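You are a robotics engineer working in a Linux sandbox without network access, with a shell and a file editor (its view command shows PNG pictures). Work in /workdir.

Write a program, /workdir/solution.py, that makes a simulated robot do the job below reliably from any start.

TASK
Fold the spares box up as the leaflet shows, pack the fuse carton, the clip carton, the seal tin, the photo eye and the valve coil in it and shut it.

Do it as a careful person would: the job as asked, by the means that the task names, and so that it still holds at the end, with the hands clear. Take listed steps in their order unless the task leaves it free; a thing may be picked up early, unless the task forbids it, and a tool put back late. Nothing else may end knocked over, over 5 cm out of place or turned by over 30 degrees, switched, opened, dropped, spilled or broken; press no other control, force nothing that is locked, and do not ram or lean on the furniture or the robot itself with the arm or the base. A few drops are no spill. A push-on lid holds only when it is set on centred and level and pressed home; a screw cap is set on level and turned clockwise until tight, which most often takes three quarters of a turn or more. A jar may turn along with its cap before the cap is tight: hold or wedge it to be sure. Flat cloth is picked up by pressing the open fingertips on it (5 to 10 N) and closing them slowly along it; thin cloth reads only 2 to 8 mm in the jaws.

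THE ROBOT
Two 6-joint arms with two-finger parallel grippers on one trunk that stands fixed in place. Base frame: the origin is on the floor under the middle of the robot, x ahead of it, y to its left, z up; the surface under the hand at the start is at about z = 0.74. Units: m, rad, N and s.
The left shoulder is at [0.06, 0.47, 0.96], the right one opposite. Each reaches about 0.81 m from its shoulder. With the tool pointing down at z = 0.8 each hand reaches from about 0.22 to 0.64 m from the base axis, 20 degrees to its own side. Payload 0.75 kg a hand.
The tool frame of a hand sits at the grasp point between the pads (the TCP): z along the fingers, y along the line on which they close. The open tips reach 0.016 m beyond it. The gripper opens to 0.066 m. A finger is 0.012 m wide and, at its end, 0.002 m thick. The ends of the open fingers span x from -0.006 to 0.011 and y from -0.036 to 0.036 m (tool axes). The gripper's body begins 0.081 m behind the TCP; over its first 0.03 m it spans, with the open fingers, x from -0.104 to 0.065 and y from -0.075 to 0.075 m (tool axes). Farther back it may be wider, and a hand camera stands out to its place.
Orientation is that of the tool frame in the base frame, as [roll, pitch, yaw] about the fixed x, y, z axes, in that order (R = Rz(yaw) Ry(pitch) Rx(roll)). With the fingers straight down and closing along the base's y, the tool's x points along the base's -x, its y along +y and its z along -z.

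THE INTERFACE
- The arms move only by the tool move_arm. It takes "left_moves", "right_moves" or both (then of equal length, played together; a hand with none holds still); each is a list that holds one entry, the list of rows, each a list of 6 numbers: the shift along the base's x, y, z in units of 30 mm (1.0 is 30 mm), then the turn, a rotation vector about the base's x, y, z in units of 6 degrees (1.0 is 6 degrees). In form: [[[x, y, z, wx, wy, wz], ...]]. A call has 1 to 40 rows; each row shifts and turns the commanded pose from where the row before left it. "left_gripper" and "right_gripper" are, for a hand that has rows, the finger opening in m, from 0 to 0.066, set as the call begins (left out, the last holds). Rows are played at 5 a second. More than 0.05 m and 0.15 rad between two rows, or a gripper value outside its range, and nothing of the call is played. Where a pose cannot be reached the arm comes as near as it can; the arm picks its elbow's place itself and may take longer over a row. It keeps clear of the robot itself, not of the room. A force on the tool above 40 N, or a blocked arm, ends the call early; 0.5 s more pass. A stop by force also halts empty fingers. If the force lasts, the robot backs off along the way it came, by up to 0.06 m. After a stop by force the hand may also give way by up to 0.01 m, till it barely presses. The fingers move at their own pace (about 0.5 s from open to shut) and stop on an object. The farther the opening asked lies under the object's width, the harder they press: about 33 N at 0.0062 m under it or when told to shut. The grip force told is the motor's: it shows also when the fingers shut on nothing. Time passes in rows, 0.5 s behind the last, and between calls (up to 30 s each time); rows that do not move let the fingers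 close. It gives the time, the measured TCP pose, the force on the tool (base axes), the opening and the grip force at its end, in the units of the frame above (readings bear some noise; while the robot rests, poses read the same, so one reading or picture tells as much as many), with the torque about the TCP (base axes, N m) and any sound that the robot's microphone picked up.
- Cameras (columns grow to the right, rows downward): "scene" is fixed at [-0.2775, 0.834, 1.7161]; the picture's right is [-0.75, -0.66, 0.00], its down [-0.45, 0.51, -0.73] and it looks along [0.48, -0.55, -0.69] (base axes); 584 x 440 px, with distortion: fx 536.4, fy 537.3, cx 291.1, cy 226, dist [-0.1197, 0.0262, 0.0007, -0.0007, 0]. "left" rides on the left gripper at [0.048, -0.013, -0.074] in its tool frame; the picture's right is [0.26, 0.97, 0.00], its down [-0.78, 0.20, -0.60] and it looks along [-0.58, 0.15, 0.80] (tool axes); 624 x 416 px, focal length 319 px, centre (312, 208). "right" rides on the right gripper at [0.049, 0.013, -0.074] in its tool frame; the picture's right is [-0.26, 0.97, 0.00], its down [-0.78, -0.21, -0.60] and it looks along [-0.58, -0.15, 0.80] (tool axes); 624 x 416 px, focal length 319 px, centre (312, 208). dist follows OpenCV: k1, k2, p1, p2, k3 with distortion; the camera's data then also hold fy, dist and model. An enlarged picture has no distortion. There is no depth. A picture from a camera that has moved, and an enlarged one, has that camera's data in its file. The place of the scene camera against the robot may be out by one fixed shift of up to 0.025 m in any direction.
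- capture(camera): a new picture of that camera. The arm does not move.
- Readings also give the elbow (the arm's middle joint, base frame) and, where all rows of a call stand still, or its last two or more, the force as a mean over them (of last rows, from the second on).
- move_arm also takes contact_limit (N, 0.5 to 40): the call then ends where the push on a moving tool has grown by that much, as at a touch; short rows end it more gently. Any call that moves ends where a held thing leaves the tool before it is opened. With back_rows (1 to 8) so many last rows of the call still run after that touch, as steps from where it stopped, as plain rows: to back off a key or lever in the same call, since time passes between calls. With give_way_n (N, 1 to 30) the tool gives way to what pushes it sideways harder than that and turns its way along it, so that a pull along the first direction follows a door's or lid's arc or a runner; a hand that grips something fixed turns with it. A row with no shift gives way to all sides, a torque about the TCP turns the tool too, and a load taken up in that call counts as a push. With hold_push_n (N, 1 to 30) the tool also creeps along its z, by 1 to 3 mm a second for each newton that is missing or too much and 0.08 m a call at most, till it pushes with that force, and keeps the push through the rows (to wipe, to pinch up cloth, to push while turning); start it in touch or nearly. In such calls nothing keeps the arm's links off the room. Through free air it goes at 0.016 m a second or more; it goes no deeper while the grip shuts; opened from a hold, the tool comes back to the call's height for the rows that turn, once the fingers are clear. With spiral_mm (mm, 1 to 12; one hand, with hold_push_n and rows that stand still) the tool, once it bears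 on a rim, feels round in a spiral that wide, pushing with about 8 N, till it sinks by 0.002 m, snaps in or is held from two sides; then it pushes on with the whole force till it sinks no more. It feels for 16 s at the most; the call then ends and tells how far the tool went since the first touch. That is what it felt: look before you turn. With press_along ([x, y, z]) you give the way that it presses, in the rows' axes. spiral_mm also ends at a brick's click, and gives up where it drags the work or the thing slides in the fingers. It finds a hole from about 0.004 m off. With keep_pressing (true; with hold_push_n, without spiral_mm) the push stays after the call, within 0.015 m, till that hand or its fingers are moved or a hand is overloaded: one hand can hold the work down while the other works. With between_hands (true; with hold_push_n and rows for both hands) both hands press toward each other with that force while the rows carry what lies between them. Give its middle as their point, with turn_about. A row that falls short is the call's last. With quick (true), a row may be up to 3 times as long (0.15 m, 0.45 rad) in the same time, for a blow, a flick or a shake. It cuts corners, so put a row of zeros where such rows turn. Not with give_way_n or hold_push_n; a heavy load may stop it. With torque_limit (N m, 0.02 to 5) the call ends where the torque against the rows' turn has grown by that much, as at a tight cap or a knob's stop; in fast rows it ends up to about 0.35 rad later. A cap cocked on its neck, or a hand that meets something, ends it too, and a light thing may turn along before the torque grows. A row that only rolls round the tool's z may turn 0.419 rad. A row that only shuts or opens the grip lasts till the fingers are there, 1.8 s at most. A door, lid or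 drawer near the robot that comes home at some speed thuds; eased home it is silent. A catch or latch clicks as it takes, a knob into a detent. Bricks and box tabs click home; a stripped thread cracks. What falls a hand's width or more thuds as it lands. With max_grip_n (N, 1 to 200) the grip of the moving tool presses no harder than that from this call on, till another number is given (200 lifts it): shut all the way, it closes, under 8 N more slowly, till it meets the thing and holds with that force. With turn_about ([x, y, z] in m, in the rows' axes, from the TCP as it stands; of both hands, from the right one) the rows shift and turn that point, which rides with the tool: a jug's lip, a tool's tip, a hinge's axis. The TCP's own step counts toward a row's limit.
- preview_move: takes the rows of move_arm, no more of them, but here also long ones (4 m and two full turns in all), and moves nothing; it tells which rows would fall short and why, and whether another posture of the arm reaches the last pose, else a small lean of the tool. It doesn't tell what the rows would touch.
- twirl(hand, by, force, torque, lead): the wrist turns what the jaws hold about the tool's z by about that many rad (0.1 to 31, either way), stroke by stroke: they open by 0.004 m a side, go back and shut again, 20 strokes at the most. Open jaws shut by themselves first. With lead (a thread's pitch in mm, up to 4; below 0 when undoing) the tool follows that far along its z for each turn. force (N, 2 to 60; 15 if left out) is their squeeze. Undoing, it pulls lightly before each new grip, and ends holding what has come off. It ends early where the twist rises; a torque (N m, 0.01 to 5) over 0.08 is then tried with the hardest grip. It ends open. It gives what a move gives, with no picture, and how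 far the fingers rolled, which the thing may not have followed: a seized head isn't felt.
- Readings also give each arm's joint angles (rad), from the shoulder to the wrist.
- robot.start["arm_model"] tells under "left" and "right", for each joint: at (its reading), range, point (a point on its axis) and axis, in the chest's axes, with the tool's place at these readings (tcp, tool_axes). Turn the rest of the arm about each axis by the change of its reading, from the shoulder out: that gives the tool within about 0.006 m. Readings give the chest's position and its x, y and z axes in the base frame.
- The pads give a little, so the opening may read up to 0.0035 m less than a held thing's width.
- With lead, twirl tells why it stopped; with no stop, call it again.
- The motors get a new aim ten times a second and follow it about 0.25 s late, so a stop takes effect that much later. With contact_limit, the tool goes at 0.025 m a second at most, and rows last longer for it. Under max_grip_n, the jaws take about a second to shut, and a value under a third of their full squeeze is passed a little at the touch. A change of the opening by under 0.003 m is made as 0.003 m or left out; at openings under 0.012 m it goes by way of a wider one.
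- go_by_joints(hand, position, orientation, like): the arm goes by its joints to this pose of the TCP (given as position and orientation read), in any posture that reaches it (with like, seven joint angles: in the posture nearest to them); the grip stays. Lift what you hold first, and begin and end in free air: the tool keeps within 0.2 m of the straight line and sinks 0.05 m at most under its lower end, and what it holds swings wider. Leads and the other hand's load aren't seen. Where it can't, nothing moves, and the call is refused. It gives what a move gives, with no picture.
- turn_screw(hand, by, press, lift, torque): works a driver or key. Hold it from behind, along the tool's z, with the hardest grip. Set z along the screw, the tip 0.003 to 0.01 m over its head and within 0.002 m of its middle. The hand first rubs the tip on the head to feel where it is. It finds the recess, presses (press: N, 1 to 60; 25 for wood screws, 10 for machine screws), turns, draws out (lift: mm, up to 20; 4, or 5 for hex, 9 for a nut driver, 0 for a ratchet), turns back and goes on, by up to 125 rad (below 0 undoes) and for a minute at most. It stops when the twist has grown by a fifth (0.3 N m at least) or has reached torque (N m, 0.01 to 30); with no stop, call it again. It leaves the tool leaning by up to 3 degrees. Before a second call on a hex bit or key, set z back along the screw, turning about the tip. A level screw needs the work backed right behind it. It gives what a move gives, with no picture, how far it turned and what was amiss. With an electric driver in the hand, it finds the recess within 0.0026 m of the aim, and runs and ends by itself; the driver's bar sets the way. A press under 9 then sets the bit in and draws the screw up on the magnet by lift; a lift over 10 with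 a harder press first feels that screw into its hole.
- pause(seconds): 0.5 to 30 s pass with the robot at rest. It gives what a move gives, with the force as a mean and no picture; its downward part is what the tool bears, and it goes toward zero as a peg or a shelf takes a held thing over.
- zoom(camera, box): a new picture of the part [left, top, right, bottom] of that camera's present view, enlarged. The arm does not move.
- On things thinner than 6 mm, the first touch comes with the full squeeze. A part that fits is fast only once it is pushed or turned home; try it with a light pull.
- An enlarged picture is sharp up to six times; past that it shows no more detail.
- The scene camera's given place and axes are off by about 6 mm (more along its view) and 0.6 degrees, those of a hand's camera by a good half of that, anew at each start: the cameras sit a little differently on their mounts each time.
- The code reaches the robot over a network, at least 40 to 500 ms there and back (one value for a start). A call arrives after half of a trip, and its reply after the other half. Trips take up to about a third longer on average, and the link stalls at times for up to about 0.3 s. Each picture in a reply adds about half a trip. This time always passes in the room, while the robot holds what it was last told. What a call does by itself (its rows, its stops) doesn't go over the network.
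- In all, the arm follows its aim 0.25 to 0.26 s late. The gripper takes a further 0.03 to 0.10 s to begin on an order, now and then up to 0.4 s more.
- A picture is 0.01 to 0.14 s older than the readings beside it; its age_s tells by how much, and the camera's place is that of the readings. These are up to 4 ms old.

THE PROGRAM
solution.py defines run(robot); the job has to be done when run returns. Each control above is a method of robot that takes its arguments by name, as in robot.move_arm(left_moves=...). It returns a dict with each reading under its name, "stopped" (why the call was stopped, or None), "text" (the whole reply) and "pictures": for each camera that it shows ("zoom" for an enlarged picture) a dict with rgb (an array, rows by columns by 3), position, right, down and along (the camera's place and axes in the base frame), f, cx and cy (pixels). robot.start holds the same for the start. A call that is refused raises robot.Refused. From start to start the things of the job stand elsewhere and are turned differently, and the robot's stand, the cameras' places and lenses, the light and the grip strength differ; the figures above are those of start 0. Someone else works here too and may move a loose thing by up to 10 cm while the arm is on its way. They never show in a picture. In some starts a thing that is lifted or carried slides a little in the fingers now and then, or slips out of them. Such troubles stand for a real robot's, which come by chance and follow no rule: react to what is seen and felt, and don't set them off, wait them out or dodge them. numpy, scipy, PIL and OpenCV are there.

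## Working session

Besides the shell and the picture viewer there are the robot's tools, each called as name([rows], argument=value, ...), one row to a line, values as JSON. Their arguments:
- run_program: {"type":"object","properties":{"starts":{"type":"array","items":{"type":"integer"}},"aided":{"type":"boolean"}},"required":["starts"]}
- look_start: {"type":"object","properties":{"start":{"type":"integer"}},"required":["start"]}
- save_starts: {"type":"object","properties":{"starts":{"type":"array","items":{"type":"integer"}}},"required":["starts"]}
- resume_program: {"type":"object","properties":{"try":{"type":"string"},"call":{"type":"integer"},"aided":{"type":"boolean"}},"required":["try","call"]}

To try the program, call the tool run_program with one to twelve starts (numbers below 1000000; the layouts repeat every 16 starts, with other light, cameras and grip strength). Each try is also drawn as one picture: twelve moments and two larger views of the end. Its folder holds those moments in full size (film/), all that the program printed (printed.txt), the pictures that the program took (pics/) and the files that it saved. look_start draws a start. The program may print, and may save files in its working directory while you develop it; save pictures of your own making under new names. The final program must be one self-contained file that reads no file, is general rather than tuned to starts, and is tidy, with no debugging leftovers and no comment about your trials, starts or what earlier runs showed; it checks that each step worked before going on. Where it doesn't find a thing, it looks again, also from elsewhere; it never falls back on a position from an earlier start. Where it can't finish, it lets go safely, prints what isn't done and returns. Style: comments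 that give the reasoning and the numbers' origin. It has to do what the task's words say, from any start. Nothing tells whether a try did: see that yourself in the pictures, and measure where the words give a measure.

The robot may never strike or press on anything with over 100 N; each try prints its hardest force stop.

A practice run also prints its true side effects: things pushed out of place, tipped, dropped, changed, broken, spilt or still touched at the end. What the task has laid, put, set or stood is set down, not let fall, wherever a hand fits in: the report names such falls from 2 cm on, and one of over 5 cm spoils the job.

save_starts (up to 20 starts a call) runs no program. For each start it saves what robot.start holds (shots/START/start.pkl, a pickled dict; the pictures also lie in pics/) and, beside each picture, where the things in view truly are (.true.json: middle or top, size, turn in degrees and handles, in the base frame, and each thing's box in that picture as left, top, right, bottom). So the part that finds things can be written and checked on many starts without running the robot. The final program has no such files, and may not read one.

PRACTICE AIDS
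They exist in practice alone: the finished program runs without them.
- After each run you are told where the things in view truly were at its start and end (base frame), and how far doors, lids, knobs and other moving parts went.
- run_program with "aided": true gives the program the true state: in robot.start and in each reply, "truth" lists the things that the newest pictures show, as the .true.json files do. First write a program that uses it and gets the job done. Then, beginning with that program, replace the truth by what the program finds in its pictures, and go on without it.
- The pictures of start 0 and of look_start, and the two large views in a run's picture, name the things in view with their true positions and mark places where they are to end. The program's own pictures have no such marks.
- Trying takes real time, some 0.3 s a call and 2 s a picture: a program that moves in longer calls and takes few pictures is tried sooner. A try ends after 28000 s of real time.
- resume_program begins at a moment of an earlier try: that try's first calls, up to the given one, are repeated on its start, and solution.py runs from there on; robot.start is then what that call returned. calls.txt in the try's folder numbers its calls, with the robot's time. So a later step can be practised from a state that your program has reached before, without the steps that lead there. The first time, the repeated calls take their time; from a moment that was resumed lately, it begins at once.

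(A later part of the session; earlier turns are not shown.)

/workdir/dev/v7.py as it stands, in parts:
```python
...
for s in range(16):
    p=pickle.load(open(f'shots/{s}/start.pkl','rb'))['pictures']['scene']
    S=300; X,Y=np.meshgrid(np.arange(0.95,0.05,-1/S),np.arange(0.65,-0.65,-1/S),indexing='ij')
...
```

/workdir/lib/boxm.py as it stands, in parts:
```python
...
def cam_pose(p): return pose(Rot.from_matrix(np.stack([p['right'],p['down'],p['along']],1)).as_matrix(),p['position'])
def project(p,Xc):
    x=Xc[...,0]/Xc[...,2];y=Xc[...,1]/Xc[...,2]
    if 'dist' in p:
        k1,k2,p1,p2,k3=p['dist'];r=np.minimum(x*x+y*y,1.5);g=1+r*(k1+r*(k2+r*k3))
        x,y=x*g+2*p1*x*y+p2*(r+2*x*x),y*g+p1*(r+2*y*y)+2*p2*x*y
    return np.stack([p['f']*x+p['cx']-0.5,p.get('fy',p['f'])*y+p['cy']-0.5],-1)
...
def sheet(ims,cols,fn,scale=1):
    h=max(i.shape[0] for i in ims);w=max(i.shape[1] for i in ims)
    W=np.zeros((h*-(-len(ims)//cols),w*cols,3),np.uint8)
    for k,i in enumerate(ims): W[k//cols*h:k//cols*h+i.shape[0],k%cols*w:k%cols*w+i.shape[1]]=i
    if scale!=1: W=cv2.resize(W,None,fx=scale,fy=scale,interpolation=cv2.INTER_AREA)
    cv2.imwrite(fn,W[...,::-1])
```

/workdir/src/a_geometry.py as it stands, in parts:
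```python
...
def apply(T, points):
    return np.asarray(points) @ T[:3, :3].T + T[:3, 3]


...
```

```bash
cd /workdir; cat lib/calib.py lib/fit0.py lib/dev.py dev/fake.py dev/show.py; cat solution.py
```

```text
from lib.fit0 import *
from lib.arm import *
from scipy.optimize import least_squares
PRIOR=np.r_[[0.012,0.012,0.012,0.05,0.05,0.012],[0.007]*3,[0.008]*3,[0.003]*3,[0.007]*3]
def view_candidates(a,B,rng,n=120):
    out=[]
    for _ in range(4000):
        look=apply(B,[rng.uniform(-0.09,0.09),rng.uniform(-0.14,0.26),0])
        az=np.arctan2(look[1]-a.side*0.47,look[0]-0.06)+rng.uniform(-1.5,1.5); t=rng.uniform(0,0.75); ya=rng.uniform(-np.pi,np.pi)
        R=tool([np.sin(t)*np.cos(az),np.sin(t)*np.sin(az),-np.cos(t)],[np.cos(ya),np.sin(ya),0]); C=pose(R,[0,0,0])@a.mount
        if C[2,2]>-0.65: continue
        p=look-C[:3,2]*rng.uniform(0.22,0.34)-C[:3,3]; T=pose(R,p)
        if p[2]<0.84 or not 0.27<p[0]<B[0,3]+0.05: continue
        q=a.solve(T)
        if q is None or q[2]<0.55 or q[4]<0.35 or abs(q[5])>2.4 or abs(q[3])>1.3: continue
        out.append(q)
        if len(out)==n: break
    return out
def cal_jac(a,q,f):
    T=f(q,a.cal); J=[]
    for k in range(18):
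        D=inv(T)@f(q,a.cal+np.eye(18)[k]*1e-5); J.append(np.r_[D[:3,3],logr(D[:3,:3])]/1e-5)
    return np.array(J).T
def choose_views(a,B,n):
    cand=view_candidates(a,B,np.random.default_rng(0),70)
    Js=[cal_jac(a,q,a.cam)/np.array([0.0015]*3+[0.004]*3)[:,None] for q in cand]
    H=np.diag(PRIOR**-2.); pick=[]
    for _ in range(n):
        k=max((k for k in range(len(cand)) if k not in pick),key=lambda k:np.linalg.slogdet(H+Js[k].T@Js[k])[1]); pick.append(k); H=H+Js[k].T@Js[k]
    return sorted([cand[k] for k in pick],key=lambda q:q[5])
def bundle(rig,views,b,b0):
    def res(x):
        r=[x[:18]/PRIOR,x[18:36]/PRIOR,(x[36:]-b0)/[0.012,0.012,0.03]]; B=box_pose(*x[36:])
        for v in views:
            a=v['arm']; D=inv(B@inv(v['Tcb']))@a.cam(v['q'],x[:18] if a is rig.L else x[18:36])
            r.append(v['W']@np.r_[D[:3,3],logr(D[:3,:3])])
        return np.concatenate(r)
    x=least_squares(res,np.r_[rig.L.cal,rig.R.cal,b],loss='soft_l1',f_scale=2,x_scale=np.r_[PRIOR,PRIOR,0.01,0.01,0.03]).x
    rig.L.cal,rig.R.cal=x[:18],x[18:36]
    return x[36:],np.linalg.norm(res(x)[39:].reshape(-1,6),axis=1)
def measure_view(p,B):
    a=p['arm']; Tcb,i=fit_cam(p,inv(a.cam(p['q']))@B)
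    f=lambda v:((project(p,apply(inv(step(v))@Tcb,i['X']))-i['uv'])*i['n']).sum(1)
    good=np.abs(i['r'])<0.7
    if good.sum()<35 or good.mean()<0.7: return None
    J=np.stack([(f(np.eye(6)[k]*1e-5)-f(np.zeros(6)))/1e-5 for k in range(6)],1)[good]
    cov=np.linalg.inv(J.T@J*8/len(J)/0.25**2+1e-3*np.eye(6))+np.diag([0.0005]*3+[0.0015]*3)**2
    return dict(arm=a,q=p['q'],Tcb=Tcb,W=np.linalg.cholesky(np.linalg.inv(cov)).T,n=good.sum())
def park_q(a): return a.solve(pose(tool([0,0,-1],[0,1,0]),[0.34,0.42*a.side,0.98]))
def calibrate(rig,b0,n=8):
    b=np.array(b0); views=[]
    rig.swing({a:park_q(a) for a in rig.arms},{a:0.0 for a in rig.arms})
    for a in rig.arms:
        for q in choose_views(a,box_pose(*b),n):
            rig.swing({a:q},pace=0.12); rig.play({a:[q]},takeup=False)
            v=measure_view(rig.picture(a),box_pose(*b))
            if v: views.append(v); b,e=bundle(rig,views,b,b0)
        rig.swing({a:park_q(a)},pace=0.12)
    print('calib',len(views),[v['n'] for v in views],e.round(1)); print(b.round(4)); print((rig.L.cal*1000).round(1)); print((rig.R.cal*1000).round(1))
    return b
from lib.boxm import *
from scipy.ndimage import map_coordinates
def _samples(step=0.005):
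    P=[];N=[];names=[]
    polys={n:_mm(v[3]) for n,v in PANELS.items()}
    for n,o in polys.items():
        for a,b in zip(o,np.roll(o,-1,0)):
            L=np.linalg.norm(b-a)
            if L<0.008: continue
            k=max(1,int((L-0.004)/step)); t=(0.002+(np.arange(k)+.5)/k*(L-0.004))/L; nn=np.array([(b-a)[1],-(b-a)[0]])/L
            for p in a+(b-a)*t[:,None]:
                if any(cv2.pointPolygonTest((q*1000).astype(np.float32),tuple((p+nn*d)*1000),False)>=0 for m,q in polys.items() for d in (0.001,0.005)): continue
                P.append(p);N.append(nn)
    return np.array(P),np.array(N)
from lib.boxm import _mm
SP,SN=_samples()
def feats(p):
    im=cv2.GaussianBlur(p['rgb'].astype(np.float32),(0,0),0.7)
    return im[...,0]-im[...,2],im.mean(2),(im[...,0]-im[...,2])/(im.sum(2)+20)
def match(p,F,Tcb,rng):
    c=inv(Tcb)[:3,3]; z=np.where(((c[:2]-SP)*SN).sum(1)>0,0.0,0.003)
    X=np.c_[SP,z]; Xc=apply(Tcb,X); uv=project(p,Xc)
    t=project(p,apply(Tcb,X+np.c_[-SN[:,1],SN[:,0],0*z]*1e-3))-uv; n=np.c_[t[:,1],-t[:,0]]; n/=np.linalg.norm(n,axis=1)[:,None]
    o=project(p,apply(Tcb,X+np.c_[SN,0*z]*1e-3))-uv; n*=np.sign((n*o).sum(1))[:,None]
    H,W=F[0].shape; ok=(Xc[:,2]>0.03)&(uv[:,0]>3)&(uv[:,1]>3)&(uv[:,0]<W-4)&(uv[:,1]<H-4)
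    X,uv,n=X[ok],uv[ok],n[ok]
    s=np.arange(-rng-6,rng+6.1,1.0); G=uv[:,None]+n[:,None]*s[None,:,None]
    rb,lum,ch=[map_coordinates(f,[G[...,1],G[...,0]],order=1,mode='nearest') for f in F]
    card=ch>0.12; ref=np.median(lum[card]) if card.any() else 100
    card&=lum>0.35*ref; tab=(ch<0.06)&(lum>0.5*ref)
    K=len(s); idx=np.arange(6,K-6)
    good=card[:,idx-4]&card[:,idx-6]&tab[:,idx+4]&tab[:,idx+6]
    g=(rb[:,idx-1]-rb[:,idx+1])*good; b=np.argmax(g*(1-0.3*np.abs(s[idx])/rng),1); i=np.arange(len(b)); val=g[i,b]>6
    k=idx[b]; hi=ch[i,k-4];lo=ch[i,k+4]
    w=np.stack([np.clip((ch[i,k+d]-lo)/(hi-lo+1e-6),0,1) for d in range(-3,4)],1).sum(1)
    off=s[k]-3.5+w
    return X[val],(uv+n*off[:,None])[val],n[val],ok.sum()
def step(v): return pose(rotv(v[3:]),v[:3])
def fit_cam(p,Tcb,prior=(0.015,0.06)):
    from scipy.optimize import least_squares
    F=feats(p); v=np.zeros(6)
    for rng,sc in [(40,8),(25,4),(12,2),(6,1),(4,0.7)]:
        X,uv,n,tot=match(p,F,step(v)@Tcb,rng)
        f=lambda v:np.r_[((project(p,apply(step(v)@Tcb,X))-uv)*n).sum(1)/sc,v[:3]/prior[0],v[3:]/prior[1]]
        R=least_squares(f,v,loss='cauchy'); v=R.x
    r=f(v)[:-6]*sc; cov=np.linalg.inv(R.jac.T@R.jac)
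    return step(v)@Tcb,dict(X=X,uv=uv,n=n,r=r,tot=tot,sd=np.sqrt(np.diag(cov)))
import pickle,os,json
from lib.job import *
np.set_printoptions(linewidth=200,suppress=True,legacy='1.25')
class Counter:
    """counts calls so that a checkpoint can be resumed"""
    def __init__(s,robot,n=0): s._r=robot; s.n=n; s.start=robot.start; s.Refused=robot.Refused
    def __getattr__(s,k):
        f=getattr(s._r,k)
        def g(**kw): s.n+=1; return f(**kw)
        return g
def checkpoint(rig,name,**state):
    rb=rig.robot; rig.robot=None; last=rig.last; rig.last={k:v for k,v in last.items() if k!='pictures'}
    pickle.dump((rig,state,rb.n),open(f'{name}.ckpt','wb')); rig.robot=rb
    print('CKPT',os.path.basename(os.getcwd()),name,'call',rb.n,'t',last.get('clock'))
def restore(robot,run,name):
    rig,state,n=pickle.load(open(f'/workdir/runs/{run}/{name}.ckpt','rb')); rig.robot=Counter(robot,n)
    if type(robot).__name__=='Fake': robot.adopt(rig)
    return rig,state
def tr(r): return {t['name'].replace('spares box ','').replace('spares box','base'):t for t in r.get('truth',[])}
LONG={'left side':'sideL','right side':'sideR','left front ear':'fearL','right front ear':'fearR','left back ear':'bearL','right back ear':'bearR','front wall':'front','wall top':'top','inner wall':'inner','back wall':'back','lid':'lid','left lid wing':'wingL','right lid wing':'wingR','lid flap':'flap'}
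def snap(rig,cam='scene'): return rig.note(rig.robot.capture(camera=cam))
def zoom_at(rig,P,size=0.22,pic=None):
    p=pic or pickle.load(open('/workdir/shots/%s/start.pkl'%START,'rb'))['pictures']['scene']
    c=apply(inv(cam_pose(p)),P); u,v=project(p,c); h=size*p['f']/c[2]
    return rig.robot.zoom(camera='scene',box=[int(max(0,u-h)),int(max(0,v-h*.75)),int(min(583,u+h)),int(min(439,v+h*.75))])
START=os.path.basename(os.getcwd()).split('start')[-1].split('_')[0]
class DevJob(Job):
    gauge=np.array([0.0009,0.0026,0.0]); shown={}
    verbose=False
    def rep(s,n,a):
        if n[0]=='.' and not s.verbose: return
        r=s.rig.last; t=tr(r); now={v:round(t[k]['now']) for k,v in LONG.items() if k in t}
        if 'base' in t: now['B']=(*(np.array(t['base']['centre'])*1000).round().astype(int).tolist(),int(t['base']['yaw']),t['base']['tilt'])
        ch=' '.join('%s=%s'%(k,v) for k,v in now.items() if s.shown.get(k,0)!=v); s.shown={**s.shown,**now}
        p=s.tips(a); p=p[0] if a.width<0.003 else np.r_[p[0],p[1]]
        print(n,a.name[0],p.round().astype(int).tolist(),'w%.0f/%.0f'%(a.width*1000,r.get(a.name+'_grip_force',0)),np.round(r.get(a.name+'_force',0)).astype(int).tolist(),ch,*[v for k,v in r.items() if 'sound' in k or 'hear' in k])
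    def see(s,expect={},shot=True):
        s.ang.update(expect)
        if shot: snap(s.rig)
        t=tr(s.rig.last)
        for k,v in LONG.items():
            if k in t: s.ang[v]=t[k]['now']
        F=panel_frames(s.ang); A=[];Bs=[]
        for k,v in LONG.items():
            if k in t:
                par,pt,ax,o=PANELS[v]; o=np.array(o); p=np.array(pt,float); i=0 if ax[0] else 1; p[i]=(o[:,i].min()+o[:,i].max())/2
                if v[:4]=='wing' or 'ear' in v or (par!='base' and any(abs(s.ang[n])>1 for n in ('sideL','sideR'))): continue
                A.append(apply(F[par],np.r_[p,1.5]/1000)[:2]); Bs.append(t[k]['pivot'][:2])
        if 'base' in t and any(abs(s.ang[n])>1 for n in ('sideL','sideR')):
            for d in (-0.04,0.04): A.append((0,d)); Bs.append(np.array(t['base']['centre'][:2])+rotv([0,0,np.radians(t['base']['yaw'])])[:2,:2]@[0,d])
        if len(A)>1:
            A=np.array(A);Bs=np.array(Bs); a=A-A.mean(0); b=Bs-Bs.mean(0)
            y=np.arctan2((a[:,0]*b[:,1]-a[:,1]*b[:,0]).sum(),(a*b).sum()); s.b=np.r_[Bs.mean(0)-rotv([0,0,y])[:2,:2]@A.mean(0),y]+s.gauge
    def film(s,P=(0,0,30),size=0.2): zoom_at(s.rig,s.pt(P),size); snap(s.rig) if 0 else None
    def ck(s,name): checkpoint(s.rig,name,job=s)
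def resume(robot,run,name):
    rig,st=restore(robot,run,name); return st['job'],rig
def begin(robot):
    if type(robot).__name__=='Fake':
        rig=Rig(Counter(robot)); robot.adopt(rig)
    else: rig=Rig(Counter(robot))
    b0=json.load(open('/workdir/dev/start_poses.json'))[int(START)%16][:3]
    if type(robot).__name__=='Fake': rig.swing({a:park_q(a) for a in rig.arms}); return DevJob(rig,b0),rig
    j=DevJob(rig,calibrate(rig,b0)); j.gauge=np.zeros(3); b=j.b.copy(); j.see(); g=b-j.b; g[2]=(g[2]+np.pi)%(2*np.pi)-np.pi; j.gauge=g; j.b=b; print('gauge',(g*1000).round(1)); j.ck('cal'); return j,rig
"""kinematic dry run of solution.py: python dev/fake.py [start]"""
import sys,os,runpy,time; sys.path.insert(0,'/workdir'); S=sys.argv[1] if len(sys.argv)>1 else '2'
os.makedirs('/tmp/fake_start'+S,exist_ok=True); os.chdir('/tmp/fake_start'+S)
from lib.dev import *
class Fake:
    Refused=ValueError
    def __init__(s): s.start=pickle.load(open(f'/workdir/shots/{S}/start.pkl','rb')); s.t=0; s.n=0
    def adopt(s,rig): s.rig=rig; rig.last={k:v for k,v in rig.last.items() if k!='truth'}; s.w={a.name:a.width for a in rig.arms}
    def reply(s):
        r={'stopped':None,'text':'','clock':round(s.t,1),'pictures':s.start['pictures']}; s.n+=1
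        for a in s.rig.arms:
            r[a.name+'_joint angles']=np.insert(a.aim,2,0); r[a.name+'_gripper_width']=s.w[a.name]
        return r
    def move_arm(s,**k):
        for a in s.rig.arms:
            if a.name+'_gripper' in k: s.w[a.name]=k[a.name+'_gripper']+(0.012 if k.get('max_grip_n',200)<20 else 0)
            if a.name+'_moves' in k:
                n=len(k[a.name+'_moves'][0]); r,b,ro=posture(a,a.fk(a.aim))
                if b<16 or r>0.585 or abs(a.aim[3])>1.5 or abs(a.aim[5])>3.0: print('  !! posture',a.name,np.round([r,b,ro],2),a.aim.round(2))
        L,R=s.rig.arms; g=gap(L.fk(L.aim),s.w['left'],hand_points(R.fk(R.aim),s.w['right']))
        if g<5: print('  !! hands %.0f'%g)
        s.t+=0.2*n+0.6; return s.reply()
    def pause(s,seconds): s.t+=seconds; return s.reply()
    def capture(s,**k): return s.reply()
    zoom=capture
sys.tracebacklimit=-2; import traceback; sys.excepthook=lambda t,e,tb:print('Err',repr(e),[(f.name,f.lineno) for f in traceback.extract_tb(tb,99)[1:]])
t=time.time(); f=Fake(); runpy.run_path('/workdir/solution.py')['run'](f); print('sim %.0f s, %d calls, cpu %.1f s'%(f.t,f.n,time.time()-t))
import sys,glob; sys.path.insert(0,'/workdir')
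from lib.boxm import *
# usage: show.py [run] [pattern] [cols] [scale] [slice]
a=sys.argv[1:]+[None]*5
run=sorted(glob.glob('/workdir/runs/%s*'%(a[0] if a[0] and a[0]!='-' else '')))[-1]
fs=sorted(glob.glob(run+'/'+(a[1] or 'pics/*zoom.png')))
if a[4]: fs=eval('fs[%s]'%a[4]) if ':' in a[4] else [fs[int(i)] for i in a[4].split(',')]
ims=[cv2.imread(f)[...,::-1].copy() for f in fs]
for f,i in zip(fs,ims):
    i[:]=(255*(i/255.)**0.8).astype(np.uint8); cv2.putText(i,f.split('/')[-1][:-4],(4,16),0,0.55,(255,0,255),2)
sheet(ims,int(a[2] or 3),'/tmp/a.png',float(a[3] or 0.8)); print(run,len(fs))
import sys; sys.path.insert(0,'/workdir')
from lib.dev import *
def run(robot):
    s,rig=resume(robot,'056_start2','above')
    a=s.lidarm; b=s.frontarm; P=s.lid_pose; F={b:-16*UP}
    def H(h,tilt): return s.grasp((0,-77+5*cosd(tilt),56+5*sind(tilt)+h),(0,sind(tilt),-cosd(tilt)),(0,1,1))
    def straddle(ga,slack=1,r=50):
        B=s.on_lid(90,ga,r,-2.5); dy=83.1+slack-B[1]; dz=min(B[2]-38,np.sqrt(65**2-dy**2),dy*1.15); return P(90,ga,r,np.degrees(np.arctan2(dz,dy)),np.hypot(dy,dz)),np.hypot(dy,dz)/1000
    def Q(ga,fl,d=28,off=0):
        t=90+ga+fl; tip=s.on_lid(90,ga,153.1)+d*ray(t)-(2+off)*ray(t+90)
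        return s.grasp(tip+V(0,-3.5,-3.5),(0,1,-1),(0,1,1))
    rig.go({b:H(6,45)},tol=0.001); s.rep('above',b)
    b.touch=TIP; rig.play({b:rig.line(b,H(0,45),0.004)+[b.ik(H(0,45))]*2},push={b:np.outer([0,0.3,0.6,1],-16*UP)}); s.rep('held',b)
    rig.play({a:rig.track(a,[P(*p) for p in np.linspace((42,10,130,38),(90,26,125,38),12)])}); s.rep('up',a)
    rig.play({a:rig.track(a,[P(90,*p) for p in np.linspace((26,125,38),(45,60,42),10)])}); s.rep('slid',a)
    for ga,sl in ((48,8),(57,4),(65,1)):
        T,w=straddle(ga,sl); rig.go({a:T},0.006,{a:w},tol=0.001 if sl==1 else None); s.rep('lid',a)
    s.rep('  ',b); s.ck('low')
    rig.play({b:[b.aim]*2+rig.track(b,[shifted(H(h,45),s.vec((0,-y/1000,0))) for h,y in ((4,2),(12,14),(26,22))])+rig.line(b,Q(65,72,28,8))}); s.rep('before',b)
    for fl in (80,94,108):
        rig.go({b:Q(65,fl)},0.005); s.rep('flap',b)
    s.film()
    for ga in (69,73,77):
        T,w=straddle(ga,0); rig.go({a:T,b:Q(ga,106,26)},0.005,{a:w}); s.rep('both',b); s.rep('   ',a)
    s.film(); s.ck('in')
    rig.go({b:shifted(Q(77,106,26),s.vec((0,-0.03,0.02)))}); s.rep('away',b)
    T=lambda ga:s.grasp(s.on_lid(90,ga,135,-1.5)+V(0,3.5,3.5),(0,1,-1),(0,1,1))
    rig.go({b:shifted(T(70),s.vec((0,-0.04,0)))}); rig.go({b:T(70)})
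    rig.play({b:rig.track(b,[T(g) for g in np.linspace(70,92,10)])}); s.rep('press',b); rig.pause(6); s.ck('shut')
    rig.play({a:[a.aim]+rig.line(a,backed(a.fk(a.aim),0.06))},{a:OPEN}); s.rep('off',a)
    rig.play({b:[b.aim]+rig.line(b,lifted(T(90),0.06),0.008)}); s.rep('off',b); s.film()
    rig.play({a:s.leave(a,0.98),b:s.leave(b,0.98)}); s.park(a); s.park(b); rig.pause(20); s.film(); s.see(); s.rep('end',a)
```

```bash
cd /workdir; for r in 041 044 046; do echo "=== $r"; cat runs/${r}_start2/solution.py; done; ls runs | tail -20; cat shots/2/pics/*scene*.true.json | head -80
```

```text
=== 041
import sys; sys.path.insert(0,'/workdir')
from lib.dev import *
def run(robot):
    s,rig=resume(robot,'039_start2','pinched')
    a=s.frontarm; b=s.lidarm; o=V(0,-1,0); d=V(-1,0,0); H=V(0,-81.6,1.5); ray=lambda t:o*cosd(t)+UP*sind(t)
    def on_inner(al,be,r): return H+53.1*ray(al)+6.8*ray(al+be*0.45)+r*ray(al+be)-1.5*ray(al+be+90)
    def raise_pose(al,be,off=0):
        th=al+be; tilt=np.interp(th,[50,130],[38,8])
        tip=on_inner(al,be,51.3)-12*ray(max(th,84-tilt)); tip[2]=max(tip[2],2.5)
        return s.leaning(a,tip+o*off,-ray(90-tilt),-ray(-tilt),OPEN,d,d)
    rig.go({a:lifted(raise_pose(0,12,22),0.02)},grip={a:OPEN}); rig.go({a:raise_pose(0,12,18)},tol=0.002); s.rep('out',a)
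    rig.go({a:raise_pose(0,12,0)},tol=0.002); s.rep('under',a); a.touch=TIP
    way=[(0,12),(15,27),(35,32),(55,38),(66,48),(70,60),(72,72),(72,84),(72,95)]
    for p,q in zip(way,way[1:]):
        ps=np.linspace(p,q,5)[1:]
        rig.play({a:rig.track(a,[raise_pose(*t) for t in ps])},push={a:[s.vec(2*ray(sum(t)+90)-2*o*max(0,1-t[0]/40)) for t in ps]}); s.rep('up %s'%(q,),a)
        rig.pause(1.5)
    s.film(); rig.pause(5); s.rep('held',a)
    rig.play({a:rig.track(a,[raise_pose(*t) for t in np.linspace((72,95),(40,45),6)])},learn=False); s.rep('eased',a); s.see(); s.film(); s.ck('front1')
=== 044
import sys; sys.path.insert(0,'/workdir')
from lib.dev import *
def run(robot):
    s,rig=resume(robot,'041_start2','front1')
    a=s.frontarm; b=s.lidarm; o=V(0,-1,0); d=V(-1,0,0); H=V(0,-81.6,1.5); ray=lambda t:o*cosd(t)+UP*sind(t)
    def on_inner(al,be,r): return H+53.1*ray(al)+6.8*ray(al+min(90,be*0.62))+r*ray(al+be)-1.5*ray(al+be+90)
    def roll_pose(al,be,tau,w,off=0):
        B=on_inner(al,be,39)+o*off; c=ray(180-tau)
        return s.leaning(a,B-w*c,-ray(90-tau),c,w/1000,d,d)
    def width(be,tau,slack): return (on_inner(90,be,39)[1]+83.1+slack)/cosd(tau)
    s.travel(a,roll_pose(50,46,50,60,14),0.06,high=0.88); rig.settle([a]); s.rep('before',a)
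    rig.play({a:rig.track(a,[roll_pose(t,48,50,60) for t in np.linspace(50,86,8)])}); s.rep('in',a); s.film()
    for be,tau,slack in ((60,47,4),(75,36,2),(90,23,1),(105,12,0),(120,2,0),(135,-4,0),(150,-7,0),(165,-10,1),(175,-10,2)):
        w=width(be,tau,slack); T=roll_pose(90,be,tau,w)
        r=rig.play({a:rig.line(a,T,0.006)},{a:w/1000}); s.rep('roll %d'%be,a)
        if be in (90,135): s.film()
        if r['stopped']: break
    s.film(); s.ck('rolled')
    r=rig.play({a:[a.aim]},{a:0.0},takeup=False,push={a:s.vec((0,3,0))}); s.rep('squeeze',a); print([(k,v) for k,v in r.items() if k[:4] not in ('left','righ','ches','text','trut','pict')])
    rig.play({a:[a.aim]},{a:0.03},takeup=False); s.rep('open',a); s.clear(a); s.film(); s.see(); s.rep('clear',a); s.ck('front')
=== 046
import sys; sys.path.insert(0,'/workdir')
from lib.dev import *
def run(robot):
    s,rig=resume(robot,'044_start2','rolled')
    a=s.frontarm; b=s.lidarm
    def say(n,r): s.rep(n,a); print([(k,v) for k,v in r.items() if k[:4] not in ('left','righ','ches','text','trut','pict','stop','cloc')])
    for k in range(5):
        T=shifted(a.fk(),s.vec((0,-0.001,0.002))); r=rig.play({a:rig.line(a,T)},{a:0.0},learn=False); say('squeeze',r)
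        if a.width<0.012: break
    s.film(); T=a.fk(a.aim)
    say('soft',rig.play({a:[a.aim]},{a:0.0},takeup=False,max_grip_n=16))
    for h in (3,6,9,12):
        say('down',rig.play({a:rig.line(a,lifted(T,-h/1000))},learn=False,max_grip_n=16))
    s.film((0,-70,20),0.12)
    rig.play({a:rig.line(a,a.fk())},learn=False)
    rig.play({a:[a.aim]},{a:0.03},takeup=False,max_grip_n=200); s.rep('open',a); s.clear(a); s.film(); s.see(); s.rep('clear',a); s.ck('front')
039_start2
040_start2
041_start2
042_start2
043_start2
044_start2
045_start2
046_start2
047_start2
048_start2
049_start2
050_start2
051_start2
052_start2
053_start2
054_start2
055_start2
056_start2
057_start2
058_start2
{"time_s": 0.0, "things": [{"name": "spares box", "centre": [0.397, -0.009, 0.741], "size": [0.193, 0.163, 0.003], "yaw": 2.0, "tilt": 0, "foot_top_z": [0.74, 0.743], "box": [257, 207, 352, 278]}, {"name": "fuse carton", "centre": [0.383, -0.287, 0.75], "size": [0.056, 0.036, 0.02], "yaw": -97.0, "tilt": 0, "foot_top_z": [0.74, 0.76]}, {"name": "spares box inside", "top": [0.397, -0.008, 0.743], "size": [0.166, 0.126], "yaw": 2.0}, {"name": "clip carton", "centre": [0.562, 0.375, 0.75], "size": [0.06, 0.04, 0.02], "yaw": 79.0, "tilt": 0, "foot_top_z": [0.74, 0.76], "box": [143, 325, 179, 361]}, {"name": "seal tin", "centre": [0.538, -0.311, 0.749], "size": [0.048, 0.048, 0.019], "yaw": -177.0, "tilt": 0, "foot_top_z": [0.74, 0.759], "box": [295, 145, 311, 159]}, {"name": "photo eye", "centre": [0.584, -0.224, 0.75], "size": [0.058, 0.03, 0.02], "yaw": 178.0, "tilt": 0, "foot_top_z": [0.74, 0.76], "box": [266, 158, 287, 173]}, {"name": "valve coil", "centre": [0.451, 0.382, 0.751], "size": [0.047, 0.03, 0.022], "yaw": 46.0, "tilt": 0, "foot_top_z": [0.74, 0.762], "box": [191, 355, 217, 379]}, {"name":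 "spares box left front ear", "centre": [0.279, -0.122, 0.741], "handles": [[0.29, -0.144, 0.741]], "moves": "turns", "axis": [-1.0, -0.04, 0.0], "pivot": [0.277, -0.093, 0.741], "now": -0.0, "shut_open": [90.0, 0.0], "box": [353, 213, 375, 234]}, {"name": "spares box wall top", "centre": [0.403, -0.147, 0.741], "moves": "turns", "axis": [-1.0, -0.04, 0.0], "pivot": [0.403, -0.144, 0.741], "now": -0.0, "shut_open": [90.0, 0.0], "box": [292, 193, 358, 213]}, {"name": "spares box front wall", "centre": [0.402, -0.117, 0.741], "moves": "turns", "axis": [-1.0, -0.04, 0.0], "pivot": [0.401, -0.091, 0.741], "now": -0.0, "shut_open": [90.0, 0.0], "box": [284, 194, 359, 228]}, {"name": "spares box inner wall", "centre": [0.404, -0.177, 0.741], "handles": [[0.405, -0.195, 0.741]], "moves": "turns", "axis": [-1.0, -0.04, 0.0], "pivot": [0.403, -0.151, 0.741], "now": -0.0, "shut_open": [90.0, 0.0], "box": [293, 182, 362, 212]}, {"name": "spares box left back ear", "centre": [0.27, 0.093, 0.741], "handles": [[0.279, 0.116, 0.741]], "moves": "turns", "axis": [1.0, 0.04, 0.0], "pivot": [0.27, 0.064, 0.741], "now": 0.0, "shut_open": [90.0, 0.0], "box": [325, 277, 353, 304]}, {"name": "spares box left side", "centre": [0.274, -0.014, 0.741], "moves": "turns", "axis": [-0.04, 1.0, 0.0], "pivot": [0.301, -0.013, 0.741], "now": 0.0, "shut_open": [90.0, 0.0], "box": [333, 229, 372, 284]}, {"name": "spares box back wall", "centre": [0.393, 0.099, 0.741], "moves": "turns", "axis": [1.0, 0.04, 0.0], "pivot": [0.394, 0.072, 0.741], "now": -0.0, "shut_open": [90.0, 0.0], "box": [248, 253, 332, 296]}, {"name": "spares box left lid wing", "centre": [0.276, 0.2, 0.741], "handles": [[0.259, 0.212, 0.741]], "moves": "turns", "axis": [-0.04, 1.0, 0.0], "pivot": [0.296, 0.198, 0.741], "now": 0.0, "shut_open":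 [90.0, 0.0], "box": [298, 297, 333, 353]}, {"name": "spares box lid", "centre": [0.388, 0.202, 0.741], "moves": "turns", "axis": [1.0, 0.04, 0.0], "pivot": [0.391, 0.125, 0.741], "now": 0.0, "shut_open": [90.0, 0.0], "box": [218, 270, 323, 355]}]}
```

```bash
cd /workdir; ls runs/007_start2 runs/007_start2/pics | head -60; cat lib/boxm.py | head -60; python - <<'E'
import pickle
s=pickle.load(open('shots/2/start.pkl','rb'))
print(s.keys()); p=s['pictures']['left']; print({k:(v if k!='rgb' else v.shape) for k,v in p.items()})
E
```

```text
runs/007_start2:
cal.ckpt
calls.txt
film
film.png
out.pkl
pics
printed.txt
solution.py

runs/007_start2/pics:
000_left.json
000_left.png
000_right.json
000_right.png
000_scene.json
000_scene.png
005_left.json
005_left.png
009_left.json
009_left.png
013_left.json
013_left.png
016_left.json
016_left.png
020_left.json
020_left.png
024_left.json
024_left.png
028_left.json
028_left.png
031_left.json
031_left.png
037_right.json
037_right.png
041_right.json
041_right.png
045_right.json
045_right.png
048_right.json
048_right.png
052_right.json
052_right.png
056_right.json
056_right.png
060_right.json
060_right.png
064_right.json
064_right.png
073_right.json
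073_right.png
080_right.json
080_right.png
083_right.json
083_right.png
089_right.json
089_right.png
096_right.json
096_right.png
import numpy as np, cv2
from lib.kin import *
TABLE=0.74; HALF_T=0.0015
def _mm(p): return np.array(p,float)/1000
def _sym(half): return half+[(-x,y) for x,y in half[::-1]]
# name: (parent, point on hinge, hinge axis, outline)
PANELS={
 'base':(None,(0,0),(1,0),_sym([(96.4,-81.6),(96.4,81.6)])),
 'front':('base',(0,-81.6),(-1,0),_sym([(98,-134.7),(98,-81.6)])),
 'top':('front',(0,-134.7),(-1,0),_sym([(94.2,-141.5),(94.2,-134.7)])),
 'inner':('top',(0,-141.5),(-1,0),_sym([(36,-192.8),(37.5,-195.8),(69.5,-195.8),(71,-192.8),(91.3,-192.8),(94.2,-141.5)])),
 'back':('base',(0,81.6),(1,0),_sym([(96.6,81.6),(96.6,134.5)])),
 'lid':('back',(0,134.5),(1,0),_sym([(92,134.5),(92,287.6)])),
 'flap':('lid',(0,287.6),(1,0),_sym([(87,287.6),(75.6,332)])),
}
for _s,_n in((1,'R'),(-1,'L')):
    _f=lambda P:[(_s*x,y) for x,y in P][::_s]
    PANELS['side'+_n]=('base',(_s*96.4,0),(0,-_s),_f([(96.4,-78.2),(150,-78.2),(150,78.2),(96.4,78.2)]))
    PANELS['fear'+_n]=('side'+_n,(0,-78.2),(-1,0),_f([(99.5,-138.2),(138,-138.2),(148,-118),(148,-78.2),(99.5,-78.2)]))
    PANELS['bear'+_n]=('side'+_n,(0,78.2),(1,0),_f([(99.5,78.2),(148,78.2),(148,118),(138,138.2),(99.5,138.2)]))
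    PANELS['wing'+_n]=('lid',(_s*92,0),(0,-_s),_f([(92,139),(96,140.5),(110,147),(125,165),(137,189.7),(137,263),(92,279.5)]))
HINGES=[n for n in PANELS if n!='base']
def panel_frames(ang):
    F={'base':np.eye(4)}
    for n in HINGES:
        par,pt,ax,_=PANELS[n]; p=np.r_[_mm(pt),HALF_T]; R=rotv(np.r_[ax,0]*np.radians(ang.get(n,0)))
        F[n]=F[par]@pose(R,p-R@p)
    return F
def box_pose(x,y,yaw,z=TABLE): return pose(rotv([0,0,yaw]),[x,y,z])
def cam_pose(p): return pose(Rot.from_matrix(np.stack([p['right'],p['down'],p['along']],1)).as_matrix(),p['position'])
def project(p,Xc):
    x=Xc[...,0]/Xc[...,2];y=Xc[...,1]/Xc[...,2]
    if 'dist' in p:
        k1,k2,p1,p2,k3=p['dist'];r=np.minimum(x*x+y*y,1.5);g=1+r*(k1+r*(k2+r*k3))
        x,y=x*g+2*p1*x*y+p2*(r+2*x*x),y*g+p1*(r+2*y*y)+2*p2*x*y
    return np.stack([p['f']*x+p['cx']-0.5,p.get('fy',p['f'])*y+p['cy']-0.5],-1)
def draw(p,Tcb,ang={},col=(0,255,0),im=None,S=1):
    im=cv2.resize(p['rgb'],None,fx=S,fy=S,interpolation=cv2.INTER_CUBIC) if im is None else im
    F=panel_frames(ang)
    for n,(_,_,_,o) in PANELS.items():
        X=apply(Tcb@F[n],np.c_[_mm(o),np.full(len(o),2*HALF_T)])
        for a,b in zip(X,np.roll(X,-1,0)):
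            L=a+(b-a)*np.linspace(0,1,12)[:,None]; L=L[L[:,2]>0.02]
            if len(L)>1: cv2.polylines(im,[np.round(((project(p,L)+.5)*S-.5)*8).astype(np.int32)],False,col,1,cv2.LINE_AA,3)
    return im
def sheet(ims,cols,fn,scale=1):
    h=max(i.shape[0] for i in ims);w=max(i.shape[1] for i in ims)
    W=np.zeros((h*-(-len(ims)//cols),w*cols,3),np.uint8)
    for k,i in enumerate(ims): W[k//cols*h:k//cols*h+i.shape[0],k%cols*w:k%cols*w+i.shape[1]]=i
    if scale!=1: W=cv2.resize(W,None,fx=scale,fy=scale,interpolation=cv2.INTER_AREA)
    cv2.imwrite(fn,W[...,::-1])
dict_keys(['stopped', 'text', 'clock', 'left_position', 'left_orientation', 'left_force', 'left_torque', 'left_gripper_width', 'left_grip_force', 'left_joint angles', 'left_elbow', 'right_position', 'right_orientation', 'right_force', 'right_torque', 'right_gripper_width', 'right_grip_force', 'right_joint angles', 'right_elbow', 'chest position', 'chest axes', 'pictures', 'arm_model'])
{'position': array([0.2264, 0.0757, 1.1486]), 'right': array([-0.2502,  0.9681,  0.0161]), 'down': array([0.7816, 0.1921, 0.5935]), 'along': array([ 0.5714,  0.1611, -0.8047]), 'f': 319.2, 'cx': 312.0, 'cy': 208.0, 'age_s': 0.045, 'rgb': (416, 624, 3)}
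```

```bash
cd /workdir; python dev/show.py 007 'pics/*[lr][ei][fg]*t.png' 4 0.5
```

```text
/workdir/runs/007_start2 23
```

View /tmp/a.png

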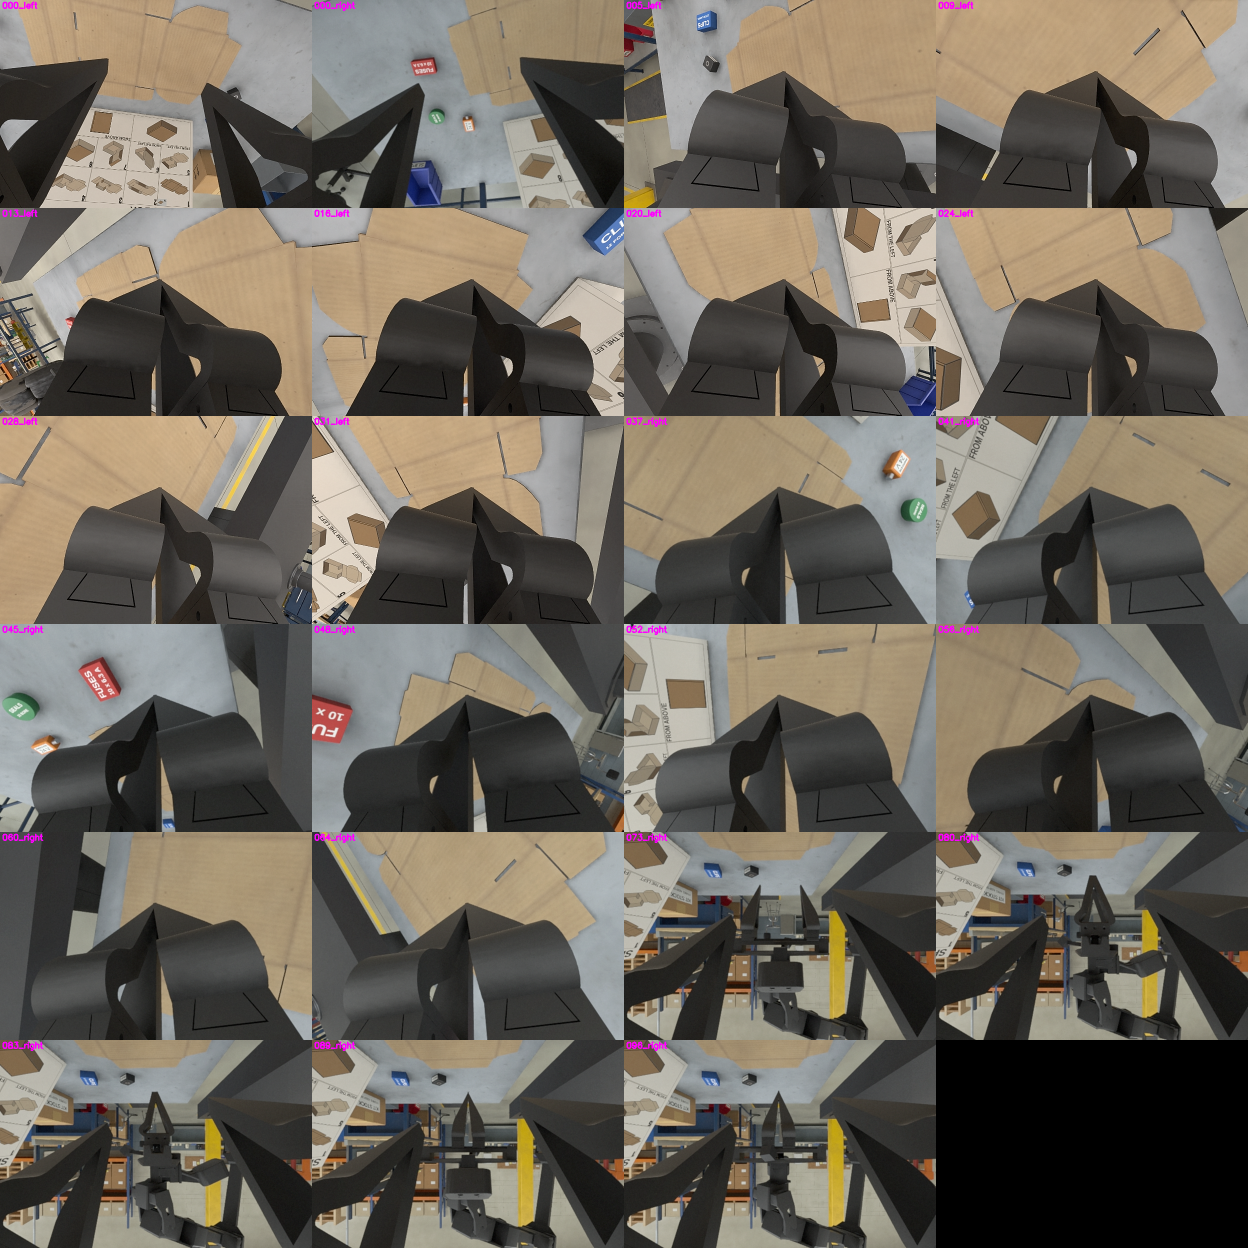

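```bash
cd /workdir; cat > dev/tops.py <<'E'
import sys,pickle; sys.path.insert(0,'/workdir')
from lib.boxm import *
ims=[]
for s in range(16):
    p=pickle.load(open(f'shots/{s}/start.pkl','rb'))['pictures']['scene']
    xs=np.arange(0.85,0.1,-0.0033); ys=np.arange(0.66,-0.66,-0.0033)
    X,Y=np.meshgrid(xs,ys,indexing='ij'); P=np.stack([X,Y,0*X+0.74],-1)
    uv=project(p,apply(inv(cam_pose(p)),P)).astype(np.float32)
    im=cv2.remap(p['rgb'],uv[...,0],uv[...,1],cv2.INTER_LINEAR).copy()
    for x in (0.25,0.56): r=int((0.85-x)/0.0033); im[r,::3]=(255,0,255)
    for y in (-0.31,0,0.43): r=int((0.66-y)/0.0033); im[::3,r]=(0,255,255)
    cv2.putText(im,str(s),(4,16),0,0.6,(255,0,0),2); ims.append(im)
sheet(ims,4,'/tmp/a.png')
E
python dev/tops.py
```

```text
(no output)
```

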